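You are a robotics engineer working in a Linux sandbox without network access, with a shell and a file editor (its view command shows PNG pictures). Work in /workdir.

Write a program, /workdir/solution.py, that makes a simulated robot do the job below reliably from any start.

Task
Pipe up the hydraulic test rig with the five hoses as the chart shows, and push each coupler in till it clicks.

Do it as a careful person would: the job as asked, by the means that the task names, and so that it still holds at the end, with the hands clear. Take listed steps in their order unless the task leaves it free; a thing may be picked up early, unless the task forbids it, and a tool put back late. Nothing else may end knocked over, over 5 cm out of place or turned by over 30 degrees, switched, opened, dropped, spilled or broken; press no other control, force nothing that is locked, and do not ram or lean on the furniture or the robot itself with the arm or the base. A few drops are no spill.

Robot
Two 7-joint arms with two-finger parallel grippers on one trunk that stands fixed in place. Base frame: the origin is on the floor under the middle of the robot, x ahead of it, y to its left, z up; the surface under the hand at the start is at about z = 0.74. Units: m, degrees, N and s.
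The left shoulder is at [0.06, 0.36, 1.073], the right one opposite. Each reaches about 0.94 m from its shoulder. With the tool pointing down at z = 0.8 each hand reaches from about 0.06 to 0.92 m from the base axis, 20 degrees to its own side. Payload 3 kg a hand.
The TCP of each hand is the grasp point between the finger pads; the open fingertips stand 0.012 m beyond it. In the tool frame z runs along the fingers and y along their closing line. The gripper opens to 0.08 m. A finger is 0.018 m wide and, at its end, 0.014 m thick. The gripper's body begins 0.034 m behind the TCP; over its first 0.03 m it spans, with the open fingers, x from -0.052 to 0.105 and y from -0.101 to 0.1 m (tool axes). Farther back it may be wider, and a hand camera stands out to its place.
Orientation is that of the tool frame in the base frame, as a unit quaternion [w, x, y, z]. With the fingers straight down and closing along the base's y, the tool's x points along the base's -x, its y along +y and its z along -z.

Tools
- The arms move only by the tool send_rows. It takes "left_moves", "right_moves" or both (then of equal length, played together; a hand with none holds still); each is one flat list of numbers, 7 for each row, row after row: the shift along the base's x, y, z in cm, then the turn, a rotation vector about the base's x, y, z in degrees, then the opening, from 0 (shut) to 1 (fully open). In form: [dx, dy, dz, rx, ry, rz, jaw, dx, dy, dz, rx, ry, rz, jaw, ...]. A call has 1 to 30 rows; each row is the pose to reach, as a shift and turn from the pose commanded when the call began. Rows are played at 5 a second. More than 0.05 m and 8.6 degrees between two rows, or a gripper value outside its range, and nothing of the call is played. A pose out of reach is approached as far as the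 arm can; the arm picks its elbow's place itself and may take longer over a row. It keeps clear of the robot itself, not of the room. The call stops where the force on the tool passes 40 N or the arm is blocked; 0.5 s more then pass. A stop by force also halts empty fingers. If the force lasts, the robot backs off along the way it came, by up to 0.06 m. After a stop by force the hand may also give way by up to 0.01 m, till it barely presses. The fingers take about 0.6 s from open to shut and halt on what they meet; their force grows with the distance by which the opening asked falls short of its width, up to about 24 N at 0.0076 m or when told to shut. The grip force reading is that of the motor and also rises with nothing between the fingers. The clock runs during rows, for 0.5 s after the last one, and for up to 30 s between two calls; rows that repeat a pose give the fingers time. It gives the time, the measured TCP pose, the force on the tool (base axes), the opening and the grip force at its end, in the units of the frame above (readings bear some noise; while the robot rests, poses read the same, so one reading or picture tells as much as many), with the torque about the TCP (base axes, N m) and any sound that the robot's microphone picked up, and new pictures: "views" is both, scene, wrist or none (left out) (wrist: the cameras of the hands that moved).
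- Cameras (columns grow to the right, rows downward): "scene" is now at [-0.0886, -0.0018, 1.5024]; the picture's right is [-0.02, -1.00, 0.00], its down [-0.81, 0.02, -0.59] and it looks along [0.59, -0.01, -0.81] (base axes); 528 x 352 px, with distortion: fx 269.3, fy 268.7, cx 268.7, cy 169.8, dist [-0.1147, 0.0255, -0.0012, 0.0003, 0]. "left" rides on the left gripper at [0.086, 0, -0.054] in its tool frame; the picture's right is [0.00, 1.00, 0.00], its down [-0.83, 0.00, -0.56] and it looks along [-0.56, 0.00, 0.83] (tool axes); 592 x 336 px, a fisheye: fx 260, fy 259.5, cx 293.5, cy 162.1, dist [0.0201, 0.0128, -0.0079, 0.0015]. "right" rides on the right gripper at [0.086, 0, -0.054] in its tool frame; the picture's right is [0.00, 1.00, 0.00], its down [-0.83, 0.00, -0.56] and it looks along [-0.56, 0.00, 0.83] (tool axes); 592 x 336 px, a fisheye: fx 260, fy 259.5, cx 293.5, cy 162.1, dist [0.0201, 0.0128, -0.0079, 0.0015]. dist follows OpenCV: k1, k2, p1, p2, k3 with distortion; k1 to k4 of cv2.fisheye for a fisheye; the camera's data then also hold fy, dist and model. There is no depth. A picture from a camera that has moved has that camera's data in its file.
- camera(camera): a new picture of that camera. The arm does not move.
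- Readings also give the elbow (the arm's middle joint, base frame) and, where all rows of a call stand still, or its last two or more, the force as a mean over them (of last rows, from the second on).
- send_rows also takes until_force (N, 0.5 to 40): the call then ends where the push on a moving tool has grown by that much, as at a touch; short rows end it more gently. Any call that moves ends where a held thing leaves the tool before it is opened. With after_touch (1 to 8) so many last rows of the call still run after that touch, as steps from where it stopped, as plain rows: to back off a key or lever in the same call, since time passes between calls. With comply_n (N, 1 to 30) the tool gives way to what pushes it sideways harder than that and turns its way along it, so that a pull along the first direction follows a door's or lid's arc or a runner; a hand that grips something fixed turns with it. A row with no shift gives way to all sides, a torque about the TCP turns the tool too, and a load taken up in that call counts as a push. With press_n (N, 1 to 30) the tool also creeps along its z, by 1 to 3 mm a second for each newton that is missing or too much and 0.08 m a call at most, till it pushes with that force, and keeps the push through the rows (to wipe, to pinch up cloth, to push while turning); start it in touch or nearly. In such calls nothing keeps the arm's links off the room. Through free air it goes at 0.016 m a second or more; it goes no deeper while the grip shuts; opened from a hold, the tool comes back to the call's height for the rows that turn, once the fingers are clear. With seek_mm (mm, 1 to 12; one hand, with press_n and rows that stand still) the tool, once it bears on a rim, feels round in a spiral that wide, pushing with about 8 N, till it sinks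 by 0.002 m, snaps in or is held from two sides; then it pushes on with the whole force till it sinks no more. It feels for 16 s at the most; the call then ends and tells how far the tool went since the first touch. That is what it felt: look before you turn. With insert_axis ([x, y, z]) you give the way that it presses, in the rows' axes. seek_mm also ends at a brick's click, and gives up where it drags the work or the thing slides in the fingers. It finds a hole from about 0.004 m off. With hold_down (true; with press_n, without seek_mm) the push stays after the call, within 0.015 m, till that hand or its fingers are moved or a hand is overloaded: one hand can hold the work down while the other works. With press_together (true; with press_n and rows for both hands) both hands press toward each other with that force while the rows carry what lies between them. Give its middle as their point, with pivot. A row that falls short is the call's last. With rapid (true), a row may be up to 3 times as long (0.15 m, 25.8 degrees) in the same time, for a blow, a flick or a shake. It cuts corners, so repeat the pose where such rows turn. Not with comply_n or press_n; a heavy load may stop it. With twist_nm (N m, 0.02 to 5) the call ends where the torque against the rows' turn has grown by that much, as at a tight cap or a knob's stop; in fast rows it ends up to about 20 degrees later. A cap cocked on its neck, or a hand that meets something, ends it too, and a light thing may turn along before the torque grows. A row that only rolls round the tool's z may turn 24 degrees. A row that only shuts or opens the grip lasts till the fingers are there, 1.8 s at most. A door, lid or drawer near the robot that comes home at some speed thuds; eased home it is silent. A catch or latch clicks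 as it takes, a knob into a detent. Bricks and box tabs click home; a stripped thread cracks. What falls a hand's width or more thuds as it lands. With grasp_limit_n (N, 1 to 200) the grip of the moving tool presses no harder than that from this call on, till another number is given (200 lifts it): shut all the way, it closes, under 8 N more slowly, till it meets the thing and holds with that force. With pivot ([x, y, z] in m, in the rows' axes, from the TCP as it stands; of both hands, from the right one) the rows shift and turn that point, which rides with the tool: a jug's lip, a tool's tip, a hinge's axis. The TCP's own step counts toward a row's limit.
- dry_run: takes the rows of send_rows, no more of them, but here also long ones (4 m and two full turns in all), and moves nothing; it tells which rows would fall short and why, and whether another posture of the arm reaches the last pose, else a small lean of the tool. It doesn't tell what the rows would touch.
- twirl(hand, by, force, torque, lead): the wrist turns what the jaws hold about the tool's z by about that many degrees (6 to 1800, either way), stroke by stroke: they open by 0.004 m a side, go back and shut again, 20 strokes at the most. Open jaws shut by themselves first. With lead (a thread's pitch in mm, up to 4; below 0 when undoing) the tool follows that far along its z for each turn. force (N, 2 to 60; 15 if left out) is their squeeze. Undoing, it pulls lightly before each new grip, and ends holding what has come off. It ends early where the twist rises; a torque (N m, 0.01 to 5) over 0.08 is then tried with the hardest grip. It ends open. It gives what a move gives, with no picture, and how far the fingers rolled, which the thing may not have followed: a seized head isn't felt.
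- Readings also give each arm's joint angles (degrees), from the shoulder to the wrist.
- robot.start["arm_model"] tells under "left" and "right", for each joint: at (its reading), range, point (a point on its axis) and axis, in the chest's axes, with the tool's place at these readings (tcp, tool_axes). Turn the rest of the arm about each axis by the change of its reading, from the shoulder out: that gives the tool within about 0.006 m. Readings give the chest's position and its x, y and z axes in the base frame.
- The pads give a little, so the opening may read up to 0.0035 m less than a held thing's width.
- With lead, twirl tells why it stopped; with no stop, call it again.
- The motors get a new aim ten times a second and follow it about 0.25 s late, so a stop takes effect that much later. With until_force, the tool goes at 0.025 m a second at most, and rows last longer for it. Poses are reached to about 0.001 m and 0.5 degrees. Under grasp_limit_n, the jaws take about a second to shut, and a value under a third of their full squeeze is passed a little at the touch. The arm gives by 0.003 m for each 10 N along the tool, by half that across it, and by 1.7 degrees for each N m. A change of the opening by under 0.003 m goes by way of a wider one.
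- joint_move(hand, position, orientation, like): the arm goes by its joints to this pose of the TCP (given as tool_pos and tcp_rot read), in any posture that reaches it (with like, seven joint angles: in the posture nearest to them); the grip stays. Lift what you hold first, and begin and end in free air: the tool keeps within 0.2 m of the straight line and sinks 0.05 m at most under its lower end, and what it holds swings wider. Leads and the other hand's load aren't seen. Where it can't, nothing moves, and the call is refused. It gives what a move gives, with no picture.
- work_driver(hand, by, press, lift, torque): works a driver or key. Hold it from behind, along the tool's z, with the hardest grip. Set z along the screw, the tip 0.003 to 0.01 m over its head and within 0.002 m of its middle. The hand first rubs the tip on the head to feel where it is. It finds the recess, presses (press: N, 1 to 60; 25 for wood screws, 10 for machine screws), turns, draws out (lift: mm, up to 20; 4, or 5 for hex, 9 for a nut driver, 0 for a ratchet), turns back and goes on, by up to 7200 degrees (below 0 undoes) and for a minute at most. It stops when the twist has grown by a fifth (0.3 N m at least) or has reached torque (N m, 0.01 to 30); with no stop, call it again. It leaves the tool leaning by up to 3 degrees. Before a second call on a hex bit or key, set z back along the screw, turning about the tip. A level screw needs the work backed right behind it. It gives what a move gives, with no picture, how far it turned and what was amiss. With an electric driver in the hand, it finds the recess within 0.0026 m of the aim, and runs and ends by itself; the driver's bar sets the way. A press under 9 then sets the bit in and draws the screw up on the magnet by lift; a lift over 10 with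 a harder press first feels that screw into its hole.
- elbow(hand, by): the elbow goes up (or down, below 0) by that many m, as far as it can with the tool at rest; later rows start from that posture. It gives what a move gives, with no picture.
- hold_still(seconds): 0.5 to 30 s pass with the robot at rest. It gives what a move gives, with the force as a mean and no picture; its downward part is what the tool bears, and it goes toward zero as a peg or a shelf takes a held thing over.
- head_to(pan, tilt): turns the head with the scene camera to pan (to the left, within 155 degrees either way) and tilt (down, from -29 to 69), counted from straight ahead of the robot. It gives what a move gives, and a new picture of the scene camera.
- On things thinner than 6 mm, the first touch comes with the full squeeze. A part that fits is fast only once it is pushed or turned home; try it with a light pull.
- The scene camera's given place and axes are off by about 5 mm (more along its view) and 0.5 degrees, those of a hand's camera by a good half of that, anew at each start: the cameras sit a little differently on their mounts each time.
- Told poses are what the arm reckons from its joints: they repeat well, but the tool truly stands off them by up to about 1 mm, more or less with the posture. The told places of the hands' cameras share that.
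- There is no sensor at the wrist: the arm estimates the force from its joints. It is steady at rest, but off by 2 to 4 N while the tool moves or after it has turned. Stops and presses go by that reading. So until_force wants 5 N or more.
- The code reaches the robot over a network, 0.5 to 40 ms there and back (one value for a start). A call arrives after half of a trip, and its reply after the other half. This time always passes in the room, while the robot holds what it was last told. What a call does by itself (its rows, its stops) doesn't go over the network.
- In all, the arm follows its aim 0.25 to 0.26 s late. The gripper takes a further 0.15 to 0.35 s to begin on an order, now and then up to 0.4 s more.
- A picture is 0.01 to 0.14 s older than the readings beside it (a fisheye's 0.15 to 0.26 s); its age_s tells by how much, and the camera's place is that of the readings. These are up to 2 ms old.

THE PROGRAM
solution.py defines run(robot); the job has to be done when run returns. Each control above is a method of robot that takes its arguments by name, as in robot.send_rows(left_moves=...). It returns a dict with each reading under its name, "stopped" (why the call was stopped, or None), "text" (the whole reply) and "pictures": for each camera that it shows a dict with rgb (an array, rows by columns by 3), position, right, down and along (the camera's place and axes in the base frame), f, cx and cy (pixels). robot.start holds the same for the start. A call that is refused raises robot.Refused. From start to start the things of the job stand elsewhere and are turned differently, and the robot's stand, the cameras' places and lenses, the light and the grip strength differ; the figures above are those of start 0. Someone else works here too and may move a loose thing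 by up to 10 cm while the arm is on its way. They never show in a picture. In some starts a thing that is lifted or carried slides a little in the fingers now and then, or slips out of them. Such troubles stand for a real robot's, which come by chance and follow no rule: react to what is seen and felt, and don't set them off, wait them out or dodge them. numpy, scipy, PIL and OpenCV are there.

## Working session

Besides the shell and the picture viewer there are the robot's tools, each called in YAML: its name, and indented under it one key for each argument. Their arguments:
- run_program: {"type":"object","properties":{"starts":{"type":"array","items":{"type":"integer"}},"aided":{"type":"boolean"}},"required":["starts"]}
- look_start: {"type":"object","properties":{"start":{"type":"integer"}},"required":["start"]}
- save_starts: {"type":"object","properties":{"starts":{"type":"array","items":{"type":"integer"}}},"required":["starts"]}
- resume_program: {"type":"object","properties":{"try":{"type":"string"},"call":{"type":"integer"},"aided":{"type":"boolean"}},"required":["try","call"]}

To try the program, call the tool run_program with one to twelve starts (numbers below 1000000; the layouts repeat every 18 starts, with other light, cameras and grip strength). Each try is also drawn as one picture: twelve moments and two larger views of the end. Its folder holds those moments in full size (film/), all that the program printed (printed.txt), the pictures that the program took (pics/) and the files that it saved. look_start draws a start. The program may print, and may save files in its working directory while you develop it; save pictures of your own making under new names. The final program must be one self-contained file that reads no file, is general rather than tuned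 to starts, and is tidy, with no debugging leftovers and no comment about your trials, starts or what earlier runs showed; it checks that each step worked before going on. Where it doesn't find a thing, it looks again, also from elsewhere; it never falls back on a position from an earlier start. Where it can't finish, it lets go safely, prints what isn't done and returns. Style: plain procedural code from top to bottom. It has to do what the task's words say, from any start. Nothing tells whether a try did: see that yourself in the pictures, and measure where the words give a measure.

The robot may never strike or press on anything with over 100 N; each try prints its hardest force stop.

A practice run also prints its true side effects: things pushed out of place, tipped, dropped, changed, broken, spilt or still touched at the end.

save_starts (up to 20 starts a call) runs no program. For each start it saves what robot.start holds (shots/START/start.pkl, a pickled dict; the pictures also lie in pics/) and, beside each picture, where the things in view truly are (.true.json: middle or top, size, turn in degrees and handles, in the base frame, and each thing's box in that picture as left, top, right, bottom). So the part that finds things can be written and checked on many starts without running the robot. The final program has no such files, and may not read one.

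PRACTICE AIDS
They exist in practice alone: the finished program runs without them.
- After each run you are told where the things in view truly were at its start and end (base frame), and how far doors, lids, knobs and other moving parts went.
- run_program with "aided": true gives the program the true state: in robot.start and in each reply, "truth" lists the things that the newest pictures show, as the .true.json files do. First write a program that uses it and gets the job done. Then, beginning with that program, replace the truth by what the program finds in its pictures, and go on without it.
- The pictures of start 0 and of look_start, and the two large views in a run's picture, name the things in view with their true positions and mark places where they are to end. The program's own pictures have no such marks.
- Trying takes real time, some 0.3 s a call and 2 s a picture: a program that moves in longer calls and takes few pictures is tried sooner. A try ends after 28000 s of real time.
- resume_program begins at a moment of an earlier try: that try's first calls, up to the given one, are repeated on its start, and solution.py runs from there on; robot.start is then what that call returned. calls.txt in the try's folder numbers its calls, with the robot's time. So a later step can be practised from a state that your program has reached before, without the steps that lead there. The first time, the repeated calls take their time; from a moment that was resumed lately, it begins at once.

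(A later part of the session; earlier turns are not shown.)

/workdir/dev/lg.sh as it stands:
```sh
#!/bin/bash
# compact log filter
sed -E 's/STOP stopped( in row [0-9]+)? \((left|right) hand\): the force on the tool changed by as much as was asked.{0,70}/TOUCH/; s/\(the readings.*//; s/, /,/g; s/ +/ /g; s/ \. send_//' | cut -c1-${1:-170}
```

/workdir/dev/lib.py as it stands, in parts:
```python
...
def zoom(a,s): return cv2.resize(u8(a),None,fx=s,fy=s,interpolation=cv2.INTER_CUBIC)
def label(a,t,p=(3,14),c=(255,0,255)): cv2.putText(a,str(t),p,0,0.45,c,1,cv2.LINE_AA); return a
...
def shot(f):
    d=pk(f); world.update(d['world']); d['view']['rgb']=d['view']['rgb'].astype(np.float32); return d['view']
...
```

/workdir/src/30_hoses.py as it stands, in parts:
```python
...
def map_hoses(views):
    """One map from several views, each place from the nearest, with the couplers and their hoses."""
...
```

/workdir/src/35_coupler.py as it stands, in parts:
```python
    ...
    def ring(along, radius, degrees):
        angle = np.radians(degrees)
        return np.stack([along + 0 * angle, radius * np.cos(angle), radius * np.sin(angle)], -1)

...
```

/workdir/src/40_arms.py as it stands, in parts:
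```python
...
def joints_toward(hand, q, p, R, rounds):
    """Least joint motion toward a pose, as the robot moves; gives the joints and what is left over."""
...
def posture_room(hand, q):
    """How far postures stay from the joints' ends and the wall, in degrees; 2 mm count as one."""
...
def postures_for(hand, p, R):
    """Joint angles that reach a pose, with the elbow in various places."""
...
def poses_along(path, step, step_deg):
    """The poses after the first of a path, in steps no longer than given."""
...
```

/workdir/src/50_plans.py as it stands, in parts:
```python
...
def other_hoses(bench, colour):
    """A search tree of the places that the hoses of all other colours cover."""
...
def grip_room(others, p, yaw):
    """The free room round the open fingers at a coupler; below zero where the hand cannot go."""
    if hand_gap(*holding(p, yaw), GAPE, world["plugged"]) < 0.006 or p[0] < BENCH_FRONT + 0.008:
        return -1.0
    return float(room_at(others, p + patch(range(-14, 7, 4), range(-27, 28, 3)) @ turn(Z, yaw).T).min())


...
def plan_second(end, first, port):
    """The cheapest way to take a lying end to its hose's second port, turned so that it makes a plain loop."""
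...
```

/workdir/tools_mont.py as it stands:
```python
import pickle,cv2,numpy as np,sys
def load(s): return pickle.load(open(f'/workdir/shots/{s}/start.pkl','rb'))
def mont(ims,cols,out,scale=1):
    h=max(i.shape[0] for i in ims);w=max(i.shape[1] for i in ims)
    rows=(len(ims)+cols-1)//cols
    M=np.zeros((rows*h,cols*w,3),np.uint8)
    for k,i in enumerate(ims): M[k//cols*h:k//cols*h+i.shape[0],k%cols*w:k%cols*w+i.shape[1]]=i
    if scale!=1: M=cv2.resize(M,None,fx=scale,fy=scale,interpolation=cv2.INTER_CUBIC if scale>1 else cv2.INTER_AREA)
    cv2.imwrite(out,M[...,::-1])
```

View /workdir/tmp/a.png

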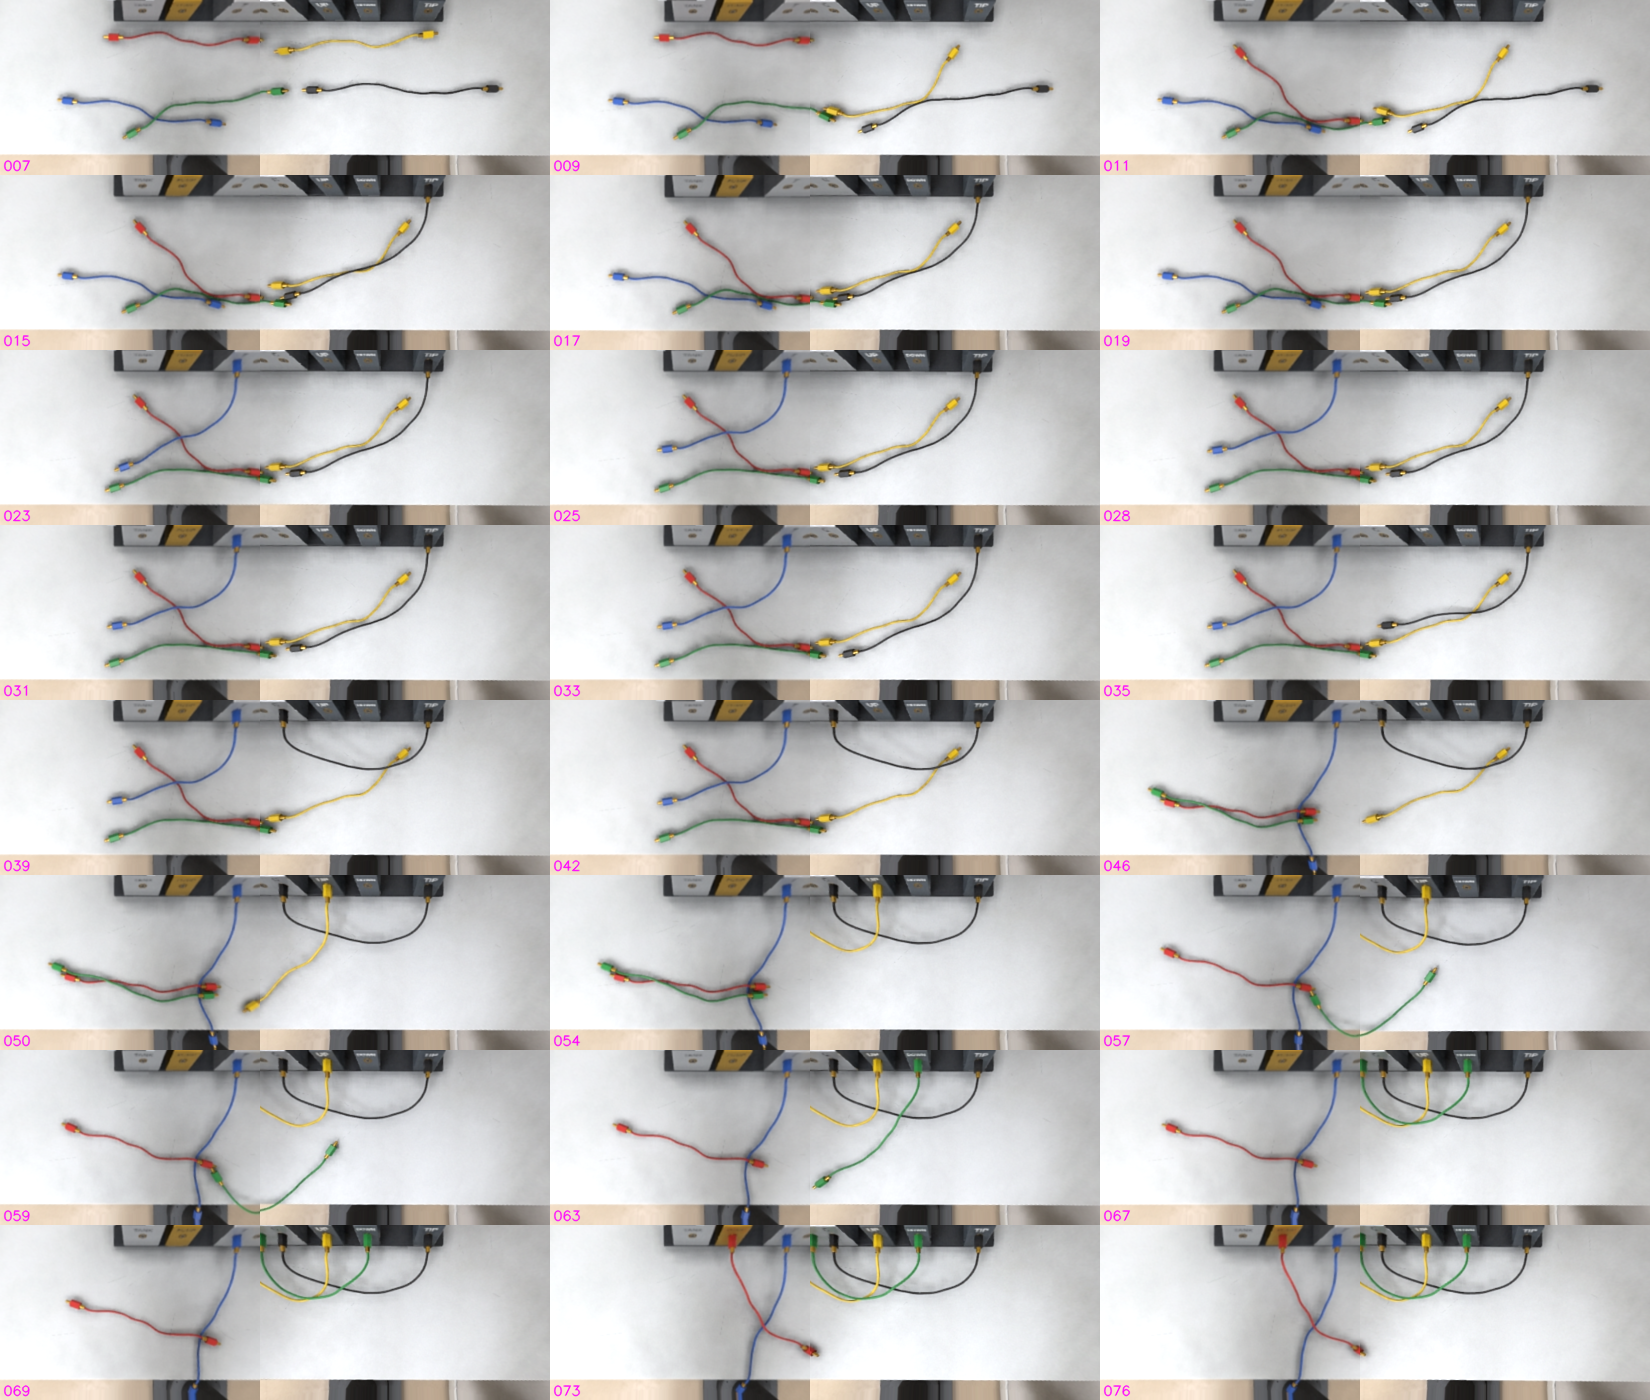

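```bash
cd /workdir && cat >> dev/lib.py <<'E'
def state(run,n):
    fs=[glob.glob('/workdir/runs/%s/%03d_*.pkl'%(run,k))[0] for k in (n,n+1)]
    return map_hoses([shot(f) for f in fs])
def end_of(b,c,i=0): return [e for e in b['ends'] if e['colour']==c][i]
def trace(hand,way):
    q=postures_for(hand,*way[0]); Q=[q]; R=[posture_room(hand,q)]
    if len(q)==0: print('no posture'); return
    for a,b in zip(way,way[1:]):
        r=np.full(len(q),99.)
        for p,Rr in poses_along([a,b],.04,15):
            q,l=joints_toward(hand,q,p,Rr,2); r=np.minimum(r,np.where(l<.02,posture_room(hand,q),-1))
        Q.append(q);R.append(r)
    k=np.min(R,0).argmax()
    for q,r in zip(Q,R): print('     ',q[k].round(),r[k].round())
E
cat > dev/p7.py <<'E'
import sys; sys.path.insert(0,'/workdir'); exec(open('/workdir/dev/lib.py').read())
b=state('012_start4',28); e=end_of(b,'blue'); o=other_hoses(b,'blue'); print(e['p'],e['yaw'],grip_room(o,e['p'],e['yaw']))
_bp=best_posture
def best_posture(h,w): trace(h,w); return _bp(h,w)
print(plan_second(e,2,0)['cost']); print(plan_second(dict(e,yaw=110),2,0)['cost'])
ims=[]
for r,ns in (('012_start0',range(9,15)),('012_start0',range(33,39)),('012_start0',range(76,87)),('012_start4',range(42,46))):
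    for n in ns:
        for f in glob.glob('runs/%s/%03d_*.pkl'%(r,n)):
            if 'over' not in f: ims.append(label(zoom(shot(f)['rgb'][60:260,210:380],1.6),f[14:-4]))
mont(ims,6,'tmp/a.png')
E
python3 dev/p7.py; awk '/c32\]/,/c58\]/' runs/012_start0/log.txt | grep -v -e option -e pic -e ENDS| dev/lg.sh 120
```

```text
[-0.15912765  0.28607063  0.0065    ] 99.0 0.03944701501662504
      [ 49.  27. -34. 157.  54.   7.  64.] 17.0
      [ 115.   23. -106.  165.   27.   27.   81.] 9.0
      [ 59.  16. -50. 164.  21.  10.  88.] 9.0
      [ 97.   6. -95. 166. -10.   9.  61.] 8.0
      [ 69.   2. -63. 164.  12.   5.  -6.] 9.0
      [ 37.  21. -24. 148.  61.   6. -45.] -1.0
      [ 39.  26. -28. 140.  54.  12. -39.] 30.0
inf
      [ 46.  25. -33. 158.  42.   8.  83.] 16.0
      [ 117.   20. -110.  164.   20.   29.   97.] 10.0
      [ 53.  15. -47. 163.  13.  12. 103.] -1.0
      [ 86.   0. -90. 163. -36.  13.  86.] 10.0
      [ 105.   -8. -113.  161.  -45.    8.   35.] 10.0
      [ 137.  -23. -147.  147.  -70.   11.   56.] 17.0
      [ 137.  -29. -144.  138.  -63.   16.   49.] 19.0
inf
[59 c32] PLAN 9 connect right yellow [-0.132 -0.144] UP far [-0.18 0.04] cost 5.2
[77 c33] . joint l [-100.2,500.6,280.3] F [1.1,-1.0,-1.5] w 0.0 19.2 q -30 -17 2 143 -5 63 -25 
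[80 c34] . joint r [-130.8,-148.1,129.1] F [-0.9,2.1,1.5] w 0.0 18.6 q 33 1 7 155 25 22 -88 
[82 c35] r [-131.1,-148.4,59.2] F [-1.5,1.0,1.8] w 0.033 0.0 q 31 14 11 152 35 11 -98 
[82 c36] fit yellow [ 1.1 -1.7 -0. -0.4 -0.3 -1.6] sharp 2.14 tone 0.93 0.87
[83 c37] r [-129.7,-147.1,30.0] F [-2.0,1.8,1.2] w 0.033 0.1 q 28 21 15 150 39 6 -100 
[85 c38] r [-129.6,-147.1,13.4] F [-1.2,-0.6,0.5] w 0.033 0.0 q 27 24 17 149 40 3 -102 TOUCH
[85 c38] touch 0.0134
[87 c39] r [-129.6,-147.1,13.4] F [-1.1,-0.6,0.4] w 0.0141 23.4 q 27 24 17 149 40 3 -102 
[92 c40] r [-120.8,113.2,208.1] F [2.6,-1.1,-0.6] w 0.0139 23.7 q 60 19 -1 114 -12 43 68 
[95 c41] r [-65.5,-151.5,56.7] F [1.4,-0.9,-1.0] w 0.0139 24.1 q 43 20 -10 147 -22 7 56 
[96 c42] r [-65.5,-151.4,56.8] F [1.6,-1.1,-1.3] w 0.0139 23.4 q 44 19 -10 147 -22 7 56 
[96 c43] fit yellow [-0. 0.1 0. -1.3 -0.3 0. ] sharp 2.00 tone 0.72 0.97
[96 c43] ring [-0. -0.3 0.4] ahead 0.0051
[97 c44] r [-34.3,-151.8,57.4] F [-0.3,-1.1,-1.3] w 0.0139 24.1 q 38 22 -7 142 -19 8 51 
[100 c45] r [-22.5,-150.6,57.9] F [-0.1,-0.6,0.9] w 0.0138 24.3 q 37 22 -6 140 -18 9 49 TOUCH
[100 c45] depth [2.6 0.8 0.1] offset [0.2 0.4 0.4]
[101 c46] r [-19.6,-150.7,57.2] F [-0.4,-1.3,-0.8] w 0.0123 24.3 q 36 23 -6 140 -18 10 49 TOUCH
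[101 c46] pushed [ 5.5 0.8 -0.6] False
[103 c47] r [-9.9,-151.9,54.7] F [-13.8,-1.0,-3.0] w 0.0123 24.2 q 35 24 -4 138 -17 11 47 
[103 c47] pushed [15.2 -0.4 -3.1] False
[104 c48] r [-10.2,-151.8,55.1] F [0.1,-1.6,-10.3] w 0.0123 23.5 q 35 24 -5 138 -17 10 48 
[104 c48] pull False [-0.3 0.1 0.4]
[106 c49] r [-64.0,-150.9,56.9] F [2.5,1.1,-1.6] w 0.0123 24.4 q 43 20 -10 147 -21 6 55 
[106 c50] fit yellow [-0. -0.3 -4.3 1.6 -8.8 -0. ] sharp 1.73 tone 0.95 0.94
[106 c50] ring [ 0. -0.3 0.3] ahead 0.0051
[107 c51] r [-32.1,-150.7,61.7] F [-0.1,2.8,-0.6] w 0.0123 23.8 q 29 21 2 140 -11 16 42 
[109 c52] r [-15.6,-151.2,61.4] F [-1.5,-0.2,-0.5] w 0.0123 23.5 q 28 22 3 137 -11 17 40 
[109 c52] depth [ 8.1 -0.1 -0.2] offset [-0.6 -0.3 -0.1]
[110 c53] r [-15.1,-150.8,60.9] F [-0.6,-0.6,-1.4] w 0.0123 23.9 q 28 23 3 137 -10 18 40 TOUCH
[110 c53] pushed [ 8.6 0.3 -0.7] False
[112 c54] r [-9.1,-150.4,58.5] F [-18.8,1.0,-0.1] w 0.0123 24.0 q 27 24 3 135 -10 18 39 
[112 c54] pushed [14.6 0.7 -3.1] False
[114 c55] r [-9.4,-151.3,59.3] F [-5.5,0.1,-3.0] w 0.0123 23.7 q 28 23 3 136 -10 18 40 
[114 c55] pull False [-0.3 -0.9 0.8]
[115 c56] r [-64.2,-151.0,56.5] F [3.7,-0.9,-0.1] w 0.0123 24.2 q 43 20 -10 147 -22 6 55 
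[115 c57] fit yellow [-0.1 -0.4 -6.7 -0.5 -5.6 -0.2] sharp 1.21 tone 0.98 0.49
[115 c57] ring [-0. 0.2 0.4] ahead 0.0051
[115 c57] FAILED the yellow coupler has slid in the fingers
[116 c58] r [-65.1,-150.8,56.6] F [3.7,-1.0,0.0] w 0.0123 24.4 q 43 20 -10 147 -22 6 56 
```

View /workdir/tmp/a.png

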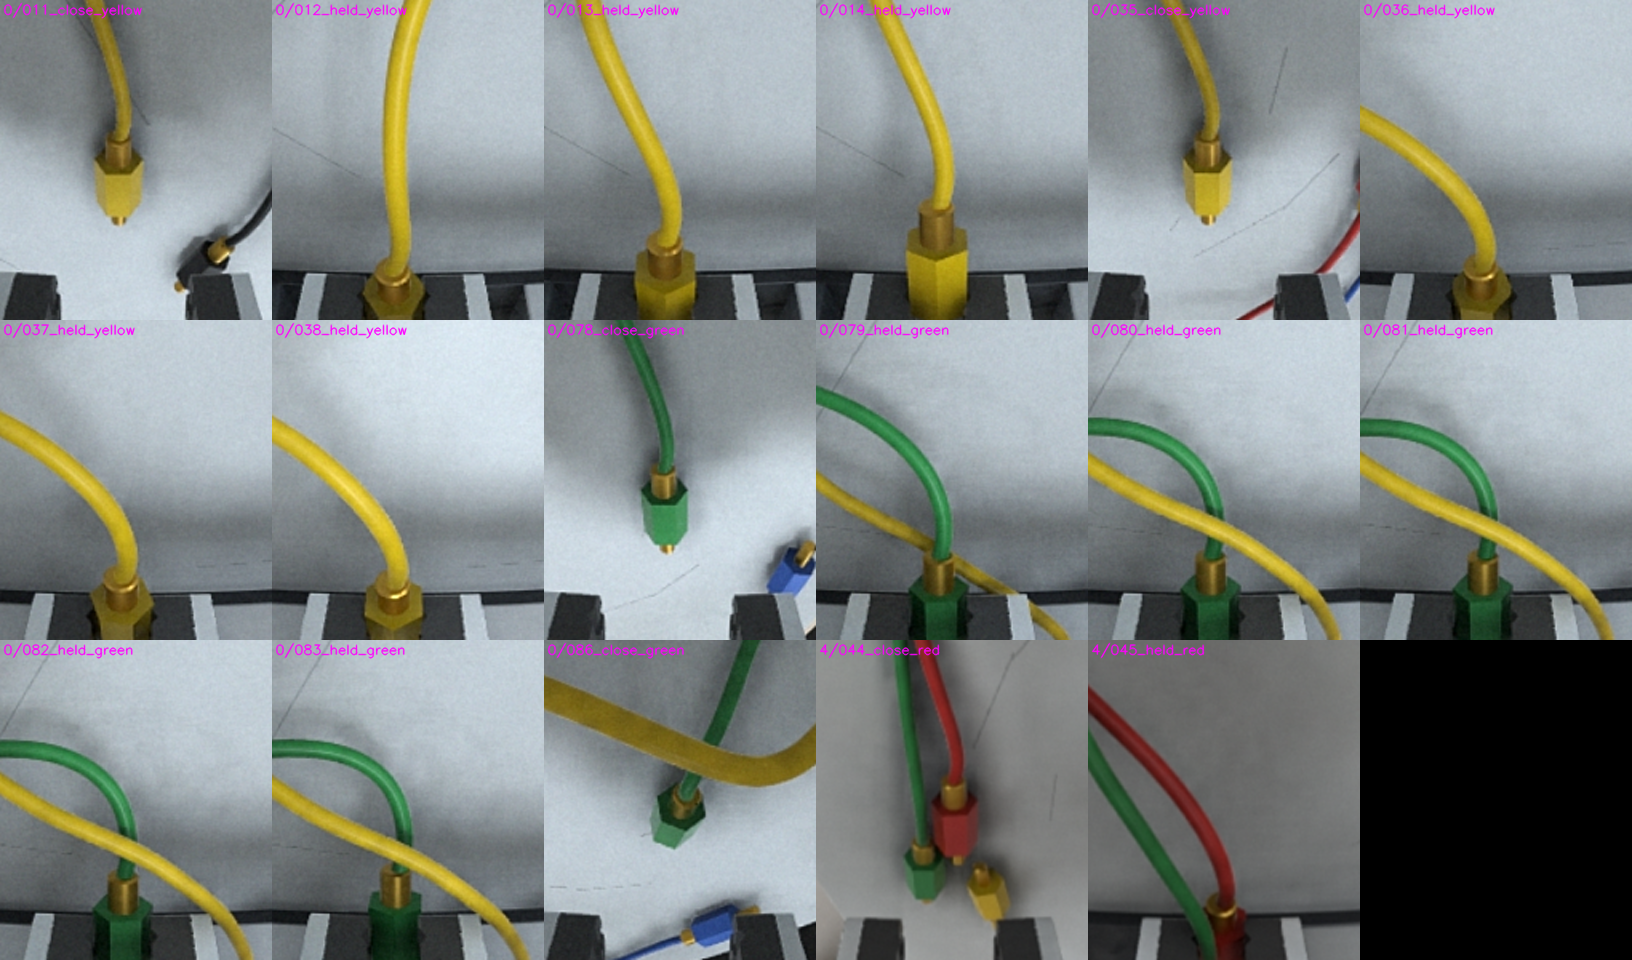

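```bash
cd /workdir && cat > dev/ins.py <<'E'
import sys,re,glob
for d in sorted(sum([glob.glob('/workdir/runs/%s*'%a) for a in sys.argv[1:]],[])):
    print('==',d[14:]); line=None; w=None
    for l in open(d+'/log.txt'):
        l=re.sub(r'^\[.*?\] ','',l.strip()); l=re.sub(r' +',' ',l).replace('[ ','[').replace(' ]',']')
        m=re.search(r' F (\[.*?\]) w (\S+) (\S+)',l)
        if m: F=eval(m.group(1)); w='%.1f'%(float(m.group(2))*1000); g=m.group(3); T='T' if 'as much' in l else '-'
        if l.startswith('PLAN'): port=l.split('] ')[1].split()[0]
        if l.startswith('pic') and line: print(line); line=None
        if l.startswith('pic') and 'held' in l: line='%s %s %s%s w%s g%s'%(l.split()[1],l.split()[2][5:8],l.split()[3][0],port,w,g[:2])
        elif line and l.startswith('fit'): v=l.split('[')[1].split(']')[0].split(); line+=' fit x%s y%s z%s p%s'%(v[0],v[1],v[2],v[4])
        elif line and l.startswith('ring None'): line+=' noring'
        elif line and l.startswith(('depth','pushed')): line+=' %s[%s]%s%s'%(l[0],l.split('[')[1].split(']')[0],T if T=='T' else 'F%.0f'%F[0],' SNAP' if 'True' in l else '')
        elif line and l.startswith('pull'): line+=' w%s %s'%(w,l.split()[1])
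    if line: print(line)
E
python3 dev/ins.py 012; cat dev/evh.py
```

```text
== 012_start0
12 yel rUP w13.9 g23 fit x-0. y0.1 z0. p-0.3 d[2.6 0.8 0.1]T p[5.5 0.8 -0.6]T p[15.2 -0.4 -3.1]F-14 w12.3 False
13 yel rUP w12.3 g24 fit x-0. y-0.3 z-4.3 p-8.8 d[8.1 -0.1 -0.2]F-2 p[8.6 0.3 -0.7]T p[14.6 0.7 -3.1]F-19 w12.3 False
14 yel rUP w12.3 g24 fit x-0.1 y-0.4 z-6.7 p-5.6
18 yel rUP w13.8 g24 fit x0. y0. z1.1 p0.4 d[5.2 -0.3 -0.2]T p[10.7 -0.4 -0.7]T SNAP w13.8 True
24 red lPUMP w13.8 g24 fit x0. y0. z1. p-0.4 d[4.4 -0.5 -0.5]T p[9.6 -0.6 -0.4]T SNAP w13.8 True
36 yel rA w13.6 g23 fit x-0. y0.1 z-0.5 p-1.4 d[6.5 -0.4 -0.8]F-5 p[15.2 -0.4 -0.4]F-21 SNAP w13.4 False
37 yel rA w13.4 g24 fit x-0. y-0. z-2.6 p-1.6 d[7. -1.1 -1.4]F-4 p[15.2 -0.9 -1.5]F-18 SNAP w13.4 False
38 yel rA w12.3 g24 fit x0. y-0.2 z-4.7 p-8.9
42 yel rA w13.4 g24 fit x-0. y0.1 z0.3 p1.2 d[2.3 -0.2 -0.1]T p[12.7 -0. -1.9]F-10 p[15.7 0.1 -1.7]T SNAP w12.3 True
69 red lP w12.0 g23 fit x0. y0. z-0.8 p-2.4 d[2.9 -0.4 0.5]T p[7.7 0. 0.7]T SNAP w12.0 True
75 gre rDOWN w13.6 g23 fit x-0. y0. z0.7 p-0.9 d[4.9 -0.4 -0.8]T p[10.1 -0.3 -0.7]T SNAP w13.6 True
79 gre rB w13.6 g24 fit x0. y-0.1 z-2.7 p-10.9 d[1. -0.4 -1.3]T
80 gre rB w13.6 g24 fit x-0. y0.2 z-4. p-12. d[-0.3 -0.2 -0.2]T
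81 gre rB w13.4 g24 fit x-0. y-0. z-2.3 p-10.6 d[0.4 -0.2 -0.3]T
82 gre rB w13.4 g24 fit x-0. y0. z-2.1 p-9.9 d[0.8 -0.3 -1.9]T
83 gre rB w11.8 g24 fit x-0. y0.1 z-3. p-6.9 d[-1. -0.7 -0.1]T
== 012_start1
10 yel rUP w13.6 g32 fit x-0. y-0.1 z0.7 p0.7 d[3.5 0. -0.6]T p[9.2 0.5 -0.6]T SNAP w13.6 True
14 yel rA w13.7 g33 fit x0. y-0. z1.1 p1.9 d[3.8 0.8 -1.1]T p[9.4 0.9 -1.1]T SNAP w13.6 True
18 bla rTIP w11.9 g32 fit x-0. y-0.1 z-2.9 p-5. d[4.1 0.8 -0.]T p[9.3 0.6 0.3]T SNAP w11.8 True
22 bla rC w13.7 g32 fit x-0. y0.1 z1.2 p0.7 d[3.9 0.9 -0.5]T p[10. 0.9 -0.7]F-16 SNAP w13.6 False
23 bla rC w13.4 g33 fit x0. y-0.1 z1.2 p0.6 d[4.8 -0.1 -1.]T p[10.5 0.4 -1.4]T SNAP w12.3 True
27 blu lTANK w13.6 g33 fit x0. y0.1 z0.3 p2.6 d[3.3 0.2 -0.2]T p[10.6 0.3 -0.4]F-15 SNAP w13.6 False
28 blu lTANK w13.6 g33 fit x0. y0. z0.1 p3.6 d[5.3 0.1 -0.3]T p[10.7 0. -0.8]T SNAP w13.6 True
34 blu lT w13.9 g33 fit x0. y0.1 z1.2 p1.8 d[2.1 0.1 0.2]T p[10.1 0.4 -1.3]F-11 SNAP w13.4 True
41 gre rDOWN w13.9 g32 fit x-0. y-0.1 z1. p0.6 d[3.4 0.4 0.]T p[11. 0.4 -1.3]F-12 SNAP w13.9 False
42 gre rDOWN w13.2 g33 fit x0. y-0.3 z0.8 p1.8 d[3.4 0.3 -1.3]T p[10.8 0.2 -1.2]T SNAP w12.2 True
48 gre rB w13.4 g33 fit x0. y-0. z-0.2 p-4. d[3.9 0.2 -0.2]T p[9.3 0.3 0.1]T SNAP w13.4 True
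== 012_start11
12 yel rUP w13.5 g35 fit x-0. y-0.1 z1. p-1.7 d[3.8 0.2 -0.2]T p[9.1 0.1 -0.3]T SNAP w13.5 True
16 bla rTIP w13.5 g36 fit x-0. y-0. z0.8 p-2.3 d[2.9 0.3 -0.2]T p[8.1 0. 0.]T SNAP w13.5 True
25 bla rC w13.5 g36 fit x0. y-0. z1.6 p0.1 d[4.4 -0.1 -0.9]T p[9.4 0.1 -0.9]T SNAP w12.3 True
38 yel rA w13.5 g36 fit x-0. y-0.1 z0.4 p-1.7 d[-0.1 0.1 -0.2]T
39 yel rA w13.2 g35 fit x-0. y-0. z0.7 p-2.9 d[0.5 0.5 0.7]T
40 yel rA w12.3 g35 fit x-0. y-0.2 z1.5 p-7.1 d[0.1 0.7 -0.7]T
41 yel rA w12.3 g35 fit x0. y-0.1 z1.7 p-7.5 d[5.1 -0.2 -1.]T p[8.8 -0. -0.5]T p[10.7 -0. -0.6]T SNAP w12.0 True
45 gre rDOWN w12.0 g35 fit x0. y0. z1.1 p-0.7 d[3.8 0.2 -0.3]T p[9.9 0.2 -0.5]T SNAP w12.0 True
51 gre rB w13.5 g36 fit x0. y-0.2 z0.7 p0.8 d[4.3 -0.2 -0.8]T p[10.1 -0. -1.1]T SNAP w13.5 True
55 blu lTANK w13.5 g36 fit x0. y0. z1.5 p2.6 d[4. 0.1 -0.3]T p[9.6 0.4 -0.6]T SNAP w13.5 True
59 blu lT w13.5 g36 fit x-0. y0. z0.3 p2.6 d[-1.1 -0.3 -0.4]T
60 blu lT w13.5 g35 fit x-0. y0. z-0.2 p2.3 d[4.9 0.5 -0.6]T p[10.6 0.7 -1.]T SNAP w13.5 True
64 red lPUMP w13.5 g36 fit x-0. y0. z1. p2. d[3.1 0.4 -0.6]T p[9.6 0.5 -0.7]T SNAP w13.5 True
68 red lP w13.5 g36 fit x0. y0. z1.5 p2.6 d[-2.6 0.3 0.1]T
69 red lP w13.5 g36 fit x0. y-0. z0.4 p1.8 d[2.9 0.2 -0.2]T p[10.4 0.2 -0.2]F-15 SNAP w13.5 False
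70 red lP w13.5 g36 fit x-0. y-0. z0.3 p1.8 d[5. 0.3 -0.7]T p[10.5 0.3 -1.1]T SNAP w13.5 True
== 012_start4
14 bla rTIP w13.4 g42 fit x0. y0.1 z0.9 p0.5 d[4.1 0.3 -0.6]T p[9.3 -0.1 -0.4]T SNAP w13.4 True
22 blu lT w13.4 g42 fit x-0. y-0.1 z0.8 p2.5 d[4. -0. 0.1]T p[10.1 -0. -0.4]T SNAP w13.4 True
38 bla rC w13.4 g42 fit x0. y0.1 z0.7 p1.2 d[4.3 0.1 0.1]T p[10.4 0.3 -0.4]T SNAP w13.4 True
45 red lPUMP w11.8 g41 fit x-0. y0.3 z-3.5 p-5.2
49 yel rUP w12.0 g42 fit x0. y0. z4. p0.6 d[4.7 -0.2 -0.5]T p[9.8 -0. -0.5]T SNAP w12.0 True
53 yel rA w13.4 g41 fit x0. y-0. z1. p0.9 d[2.5 0.1 0.]T p[8.7 0.3 -0.1]T SNAP w13.4 True
62 gre rDOWN w12.0 g41 fit x-0. y-0.3 z1.9 p-2.4 d[4.3 -0.4 -0.4]T p[10.9 -0.3 -0.2]T SNAP w12.0 True
66 gre rB w13.4 g41 fit x-0. y0.1 z0.3 p0. d[5.5 -0.1 -0.8]T p[10.5 0.1 -0.6]T SNAP w13.4 True
72 red lPUMP w13.4 g41 fit x0. y-0. z-0.1 p-2. d[3.4 0.3 -0.6]T p[9.6 0.2 -0.3]T SNAP w13.4 True
import sys; sys.path.insert(0,'/workdir'); exec(open('/workdir/dev/lib.py').read())
from multiprocessing import Pool
cv2.setNumThreads(1)
def one(f):
    v=shot(f); col=f[:-4].split('_')[-1]
    R0=v['tool_R']@tool_axes(0,TILT).T; p0=v['tool_p']+R0@[GRIP_BACK,0,AXIS_Z-GRIP_Z]
    o=min([o for o in world['_truth'] if o['name']==col+' hose coupler'],key=lambda o:norm(o['centre']-p0))
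    o=dict(o,centre=o['centre']-0.001*R0[:,0]); t=time.time()
    if 'fit_held' in globals(): p,R,m=fit_held(v,col,(o['centre']-v['tool_p'])@R0[:,0])
    else: p,R,m=fit_coupler(v,col,p0-0.001*R0[:,2],R0@turn(X,30*(v['width']<0.0127)),[5,2,4,10,12,1.5])
    t=time.time()-t
    return f[14:-4],v['width'],1000*(o['centre']-p0)@R0,o.get('tilt'),1000*(p-o['centre'])@R0,np.degrees(np.arcsin(-R[2,0])),m,draw_fit(v,p,R,2,half=(44,48),txt=f[23:-4]),t,o
if __name__=='__main__':
    fs=sum([files(r,'*held*')+files(r,'*probe*') for r in sys.argv[1].split(',')],[])
    res=Pool(2).map(one,fs)
    E=np.array([np.r_[r[4],r[5]-(90-r[3]),r[5]] for r in res]); med=np.median(E,0)
    print(len(res),'median',med.round(2),'mad',(1.48*np.median(abs(E-med),0)).round(2),'sd',E.std(0).round(2),'t',np.mean([r[8] for r in res]).round(2),'min match',np.sort([r[6] for r in res])[:5].round(2))
    bad=np.argsort(-(abs(E-med)[:,:4]/[2,1,.7,2]).max(1))[:12]
    for i in bad: r=res[i]; print(r[0],r[1],'true',r[2].round(1),r[3],'err',r[4].round(1),'pitch %.1f m %.2f'%r[5:7])
    mont([res[i][7] for i in bad],6,'tmp/a.png')
```

```bash
cd /workdir && python3 dev/evh.py 12
```

```text
52 median [ 0.    0.17 -0.4   2.17  0.09] mad [0.01 0.47 0.98 0.77 2.73] sd [0.01 0.49 0.9  4.59 4.19] t 0.37 min match [0.68 0.86 1.17 1.2  1.2 ]
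012_start0/083_held_green 0.0118 true [ 0.7 -0.7 -6.1] 117 err [-0.   0.8  0.9] pitch -7.6 m 1.24
012_start0/082_held_green 0.0134 true [ 0.6 -0.8 -4. ] 116 err [-0.   0.8  0.1] pitch -10.6 m 1.17
012_start0/081_held_green 0.0134 true [-0.3 -1.1 -3.4] 116 err [-0.   1.1 -0.2] pitch -10.7 m 1.20
012_start0/038_held_yellow 0.0123 true [-2.7 -0.4 -2.9] 88 err [-0.   0.2 -1.5] pitch -8.0 m 0.86
012_start0/079_held_green 0.0136 true [ 0.2 -1.2 -3.9] 115 err [-0.   1.2 -0. ] pitch -11.1 m 1.20
012_start0/080_held_green 0.0136 true [ 0.4 -1.1 -3. ] 115 err [ 0.   1.3 -3. ] pitch -11.8 m 1.31
012_start4/045_held_red 0.0118 true [-0.4  0.3 -3.2] 94 err [ 0.  -0.5 -1.1] pitch -7.9 m 0.68
012_start0/014_held_yellow 0.0123 true [-13.   -0.9  -2.9] 108 err [ 0.   0.9 -2.2] pitch -12.1 m 1.69
012_start0/069_held_red 0.012 true [ 3.6 -0.5 -1.5] 96 err [-0.   0.6 -1.9] pitch -3.8 m 1.59
012_start11/068_held_red 0.0135 true [2.5 0.  1.2] 90 err [ 0.  -0.  -1.9] pitch 2.0 m 1.55
012_start4/049_held_yellow 0.012 true [-0.5 -0.6  2.1] 91 err [0.  0.7 1. ] pitch 0.8 m 1.55
012_start1/034_held_blue 0.0139 true [1.1 0.2 1.5] 91 err [-0.  -0.1 -1.7] pitch 1.4 m 1.30
```

View /workdir/tmp/a.png

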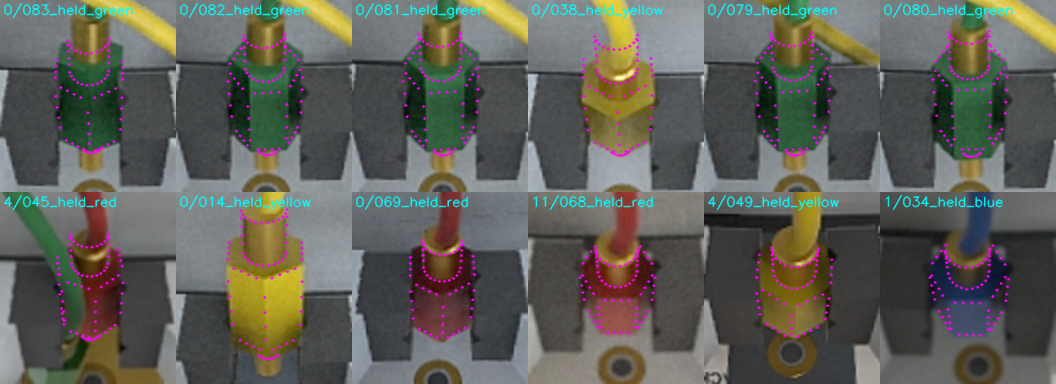

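```bash
cd /workdir && cat > dev/reg.py <<'E'
import sys,re,glob,numpy as np
np.set_printoptions(suppress=True,linewidth=200,precision=2)
rows=[]
PY=np.array((0.239, 0.169, 0.074, 0.037, 0.0, -0.037, -0.074, -0.151, -0.221, -0.326))*1000
def vec(l): return np.array([float(x) for x in l.split('[')[1].split(']')[0].replace(',',' ').split()])
for n,d in enumerate(sorted(sum([glob.glob('/workdir/runs/%s*'%a) for a in sys.argv[1:]],[]))):
    for l in open(d+'/log.txt'):
        l=re.sub(r'^\[.*?\] ','',l.strip()).strip()
        if l.startswith('. send'): p=vec(l); w=float(l.split(' w ')[1].split()[0])*1000; h=l.split()[2]
        if l.startswith('touch'): t=float(l.split()[1])*1000
        if l.startswith('fit'): f=vec(l); w0=w
        if l.startswith('ring') and 'None' not in l: ring=vec(l); ahead=float(l.split()[-1])*1000
        if l.startswith('depth'): pd=p; dd=vec(l)
        if l.startswith('pushed') and 'True' in l and p[1]>-300 and abs(w-w0)<.5 and abs(f[4])<4.2:
            rows.append([n,h=='l',w0,t,ahead,f[1],f[2],f[4],ring[1],ring[2],p[0],p[1]-PY[abs(PY-p[1]).argmin()],p[2]-56.5,vec(l)[2]])
A=np.array(rows); 
if len(A)<30: print('run left w touch ahead fy fz pitch ringy ringz X Y Z dz'); print(A)
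for name,cols in (('const',[]),('fit',[6,7]),('ring',[9]),('fit+ring',[6,7,9]),('all',[3,4,6,7,9])):
    M=np.c_[np.ones(len(A)),A[:,cols]]; c=np.linalg.lstsq(M,A[:,12],rcond=None)[0]; print(name,c,(A[:,12]-M@c).std().round(2))
M=np.c_[np.ones(len(A)),A[:,[5,8]]]; c=np.linalg.lstsq(M,A[:,11],rcond=None)[0]; print('y',c,A[:,11].std().round(2),(A[:,11]-M@c).std().round(2), len(A))
E
python3 dev/reg.py 012
```

```text
run left w touch ahead fy fz pitch ringy ringz X Y Z dz
[[  0.    0.   13.8  13.5   5.1   0.    1.1   0.4  -0.2   0.4 -14.4  -0.7  -0.2  -0.7]
 [  0.    1.   13.8  13.3   5.3   0.    1.   -0.4  -0.3  -0.2 -15.7  -1.   -0.7  -0.4]
 [  0.    0.   13.6  13.5   4.9   0.1  -0.5  -1.4  -0.2   0.6  -9.7  -0.8   1.3  -0.4]
 [  0.    0.   13.4  13.5   4.9  -0.   -2.6  -1.6   0.1   0.4  -9.7  -0.8   1.9  -1.5]
 [  0.    1.   12.   13.6   4.9   0.   -0.8  -2.4  -0.5  -0.3 -17.2  -0.6   1.5   0.7]
 [  0.    0.   13.6  13.5   5.3   0.    0.7  -0.9  -0.1   0.4 -15.2  -0.5  -0.2  -0.7]
 [  1.    0.   13.6  13.6   4.9  -0.1   0.7   0.7   0.7   0.8 -15.7   1.2   0.8  -0.6]
 [  1.    0.   13.7  13.6   5.3  -0.    1.1   1.9   0.3   0.6 -15.9   1.2   0.1  -1.1]
 [  1.    0.   13.7  13.7   4.6   0.1   1.2   0.7   0.3   0.8 -14.6   1.1   0.1  -0.7]
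 [  1.    1.   13.6  13.5   4.9   0.1   0.3   2.6   0.7   0.2 -14.3   0.9   1.4  -0.4]
 [  1.    1.   13.6  13.5   4.9   0.    0.1   3.6   0.5  -0.3 -14.2   0.5   1.1  -0.8]
 [  1.    1.   13.9  13.4   5.1   0.1   1.2   1.8   0.7  -0.4 -15.    0.9  -1.3  -1.3]
 [  1.    0.   13.9  13.8   5.7  -0.1   1.    0.6   0.6   0.6 -14.7   1.   -0.5  -1.3]
 [  1.    0.   13.4  13.7   4.5  -0.   -0.2  -4.    0.7   0.6 -15.    1.    0.9   0.1]
 [  2.    0.   13.5  13.3   4.8  -0.1   1.   -1.7   0.4   1.1 -15.7   0.6   0.2  -0.3]
 [  2.    0.   12.   13.4   4.8   0.    1.1  -0.7   0.5   0.8 -14.9   0.6  -0.1  -0.5]
 [  2.    0.   13.5  13.6   5.   -0.2   0.7   0.8   0.5   1.1 -15.    0.6   0.5  -1.1]
 [  2.    1.   13.5  13.3   5.5   0.    1.5   2.6  -0.1  -0.1 -15.8   0.2  -0.4  -0.6]
 [  2.    1.   13.5  13.2   5.8   0.   -0.2   2.3  -0.3  -0.5 -15.2   0.3   0.5  -1. ]
 [  2.    1.   13.5  13.4   5.1   0.    1.    2.   -0.2  -0.3 -15.5   0.2  -0.3  -0.7]
 [  2.    1.   13.5  13.2   7.3  -0.    0.4   1.8   0.2  -1.1 -16.9   0.3  -0.1  -0.2]
 [  2.    1.   13.5  13.2   7.3  -0.    0.3   1.8   0.1  -0.8 -16.8   0.3   0.6  -1.1]
 [  3.    1.   13.4  13.6   5.3  -0.1   0.8   2.5   0.5   0.1 -15.2   0.6   0.8  -0.4]
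 [  3.    0.   13.4  13.6   5.6   0.1   0.7   1.2   0.7   0.7 -15.2   0.9   1.   -0.4]
 [  3.    0.   12.   13.5   4.9   0.    4.    0.6   0.8   0.7 -15.2   0.8  -2.5  -0.5]
 [  3.    0.   13.4  13.7   4.7  -0.    1.    0.9   0.7   0.7 -16.    1.    0.9  -0.1]
 [  3.    0.   12.   13.7   5.3  -0.3   1.9  -2.4   0.8   0.7 -14.3   0.8  -1.2  -0.2]
 [  3.    0.   13.4  13.7   4.6   0.1   0.3   0.    0.9   0.8 -14.1   0.9   0.9  -0.6]
 [  3.    1.   13.4  13.5   4.7  -0.   -0.1  -2.    0.5   0.2 -15.1   0.7   0.3  -0.3]]
const [0.25] 0.93
fit [ 0.72 -0.77  0.07] 0.49
ring [0.24 0.03] 0.93
fit+ring [ 0.58 -0.87  0.16  0.59] 0.41
all [-7.27  0.58  0.01 -0.87  0.16  0.49] 0.4
y [-0.01  0.09  1.33] 0.65 0.38 29
```

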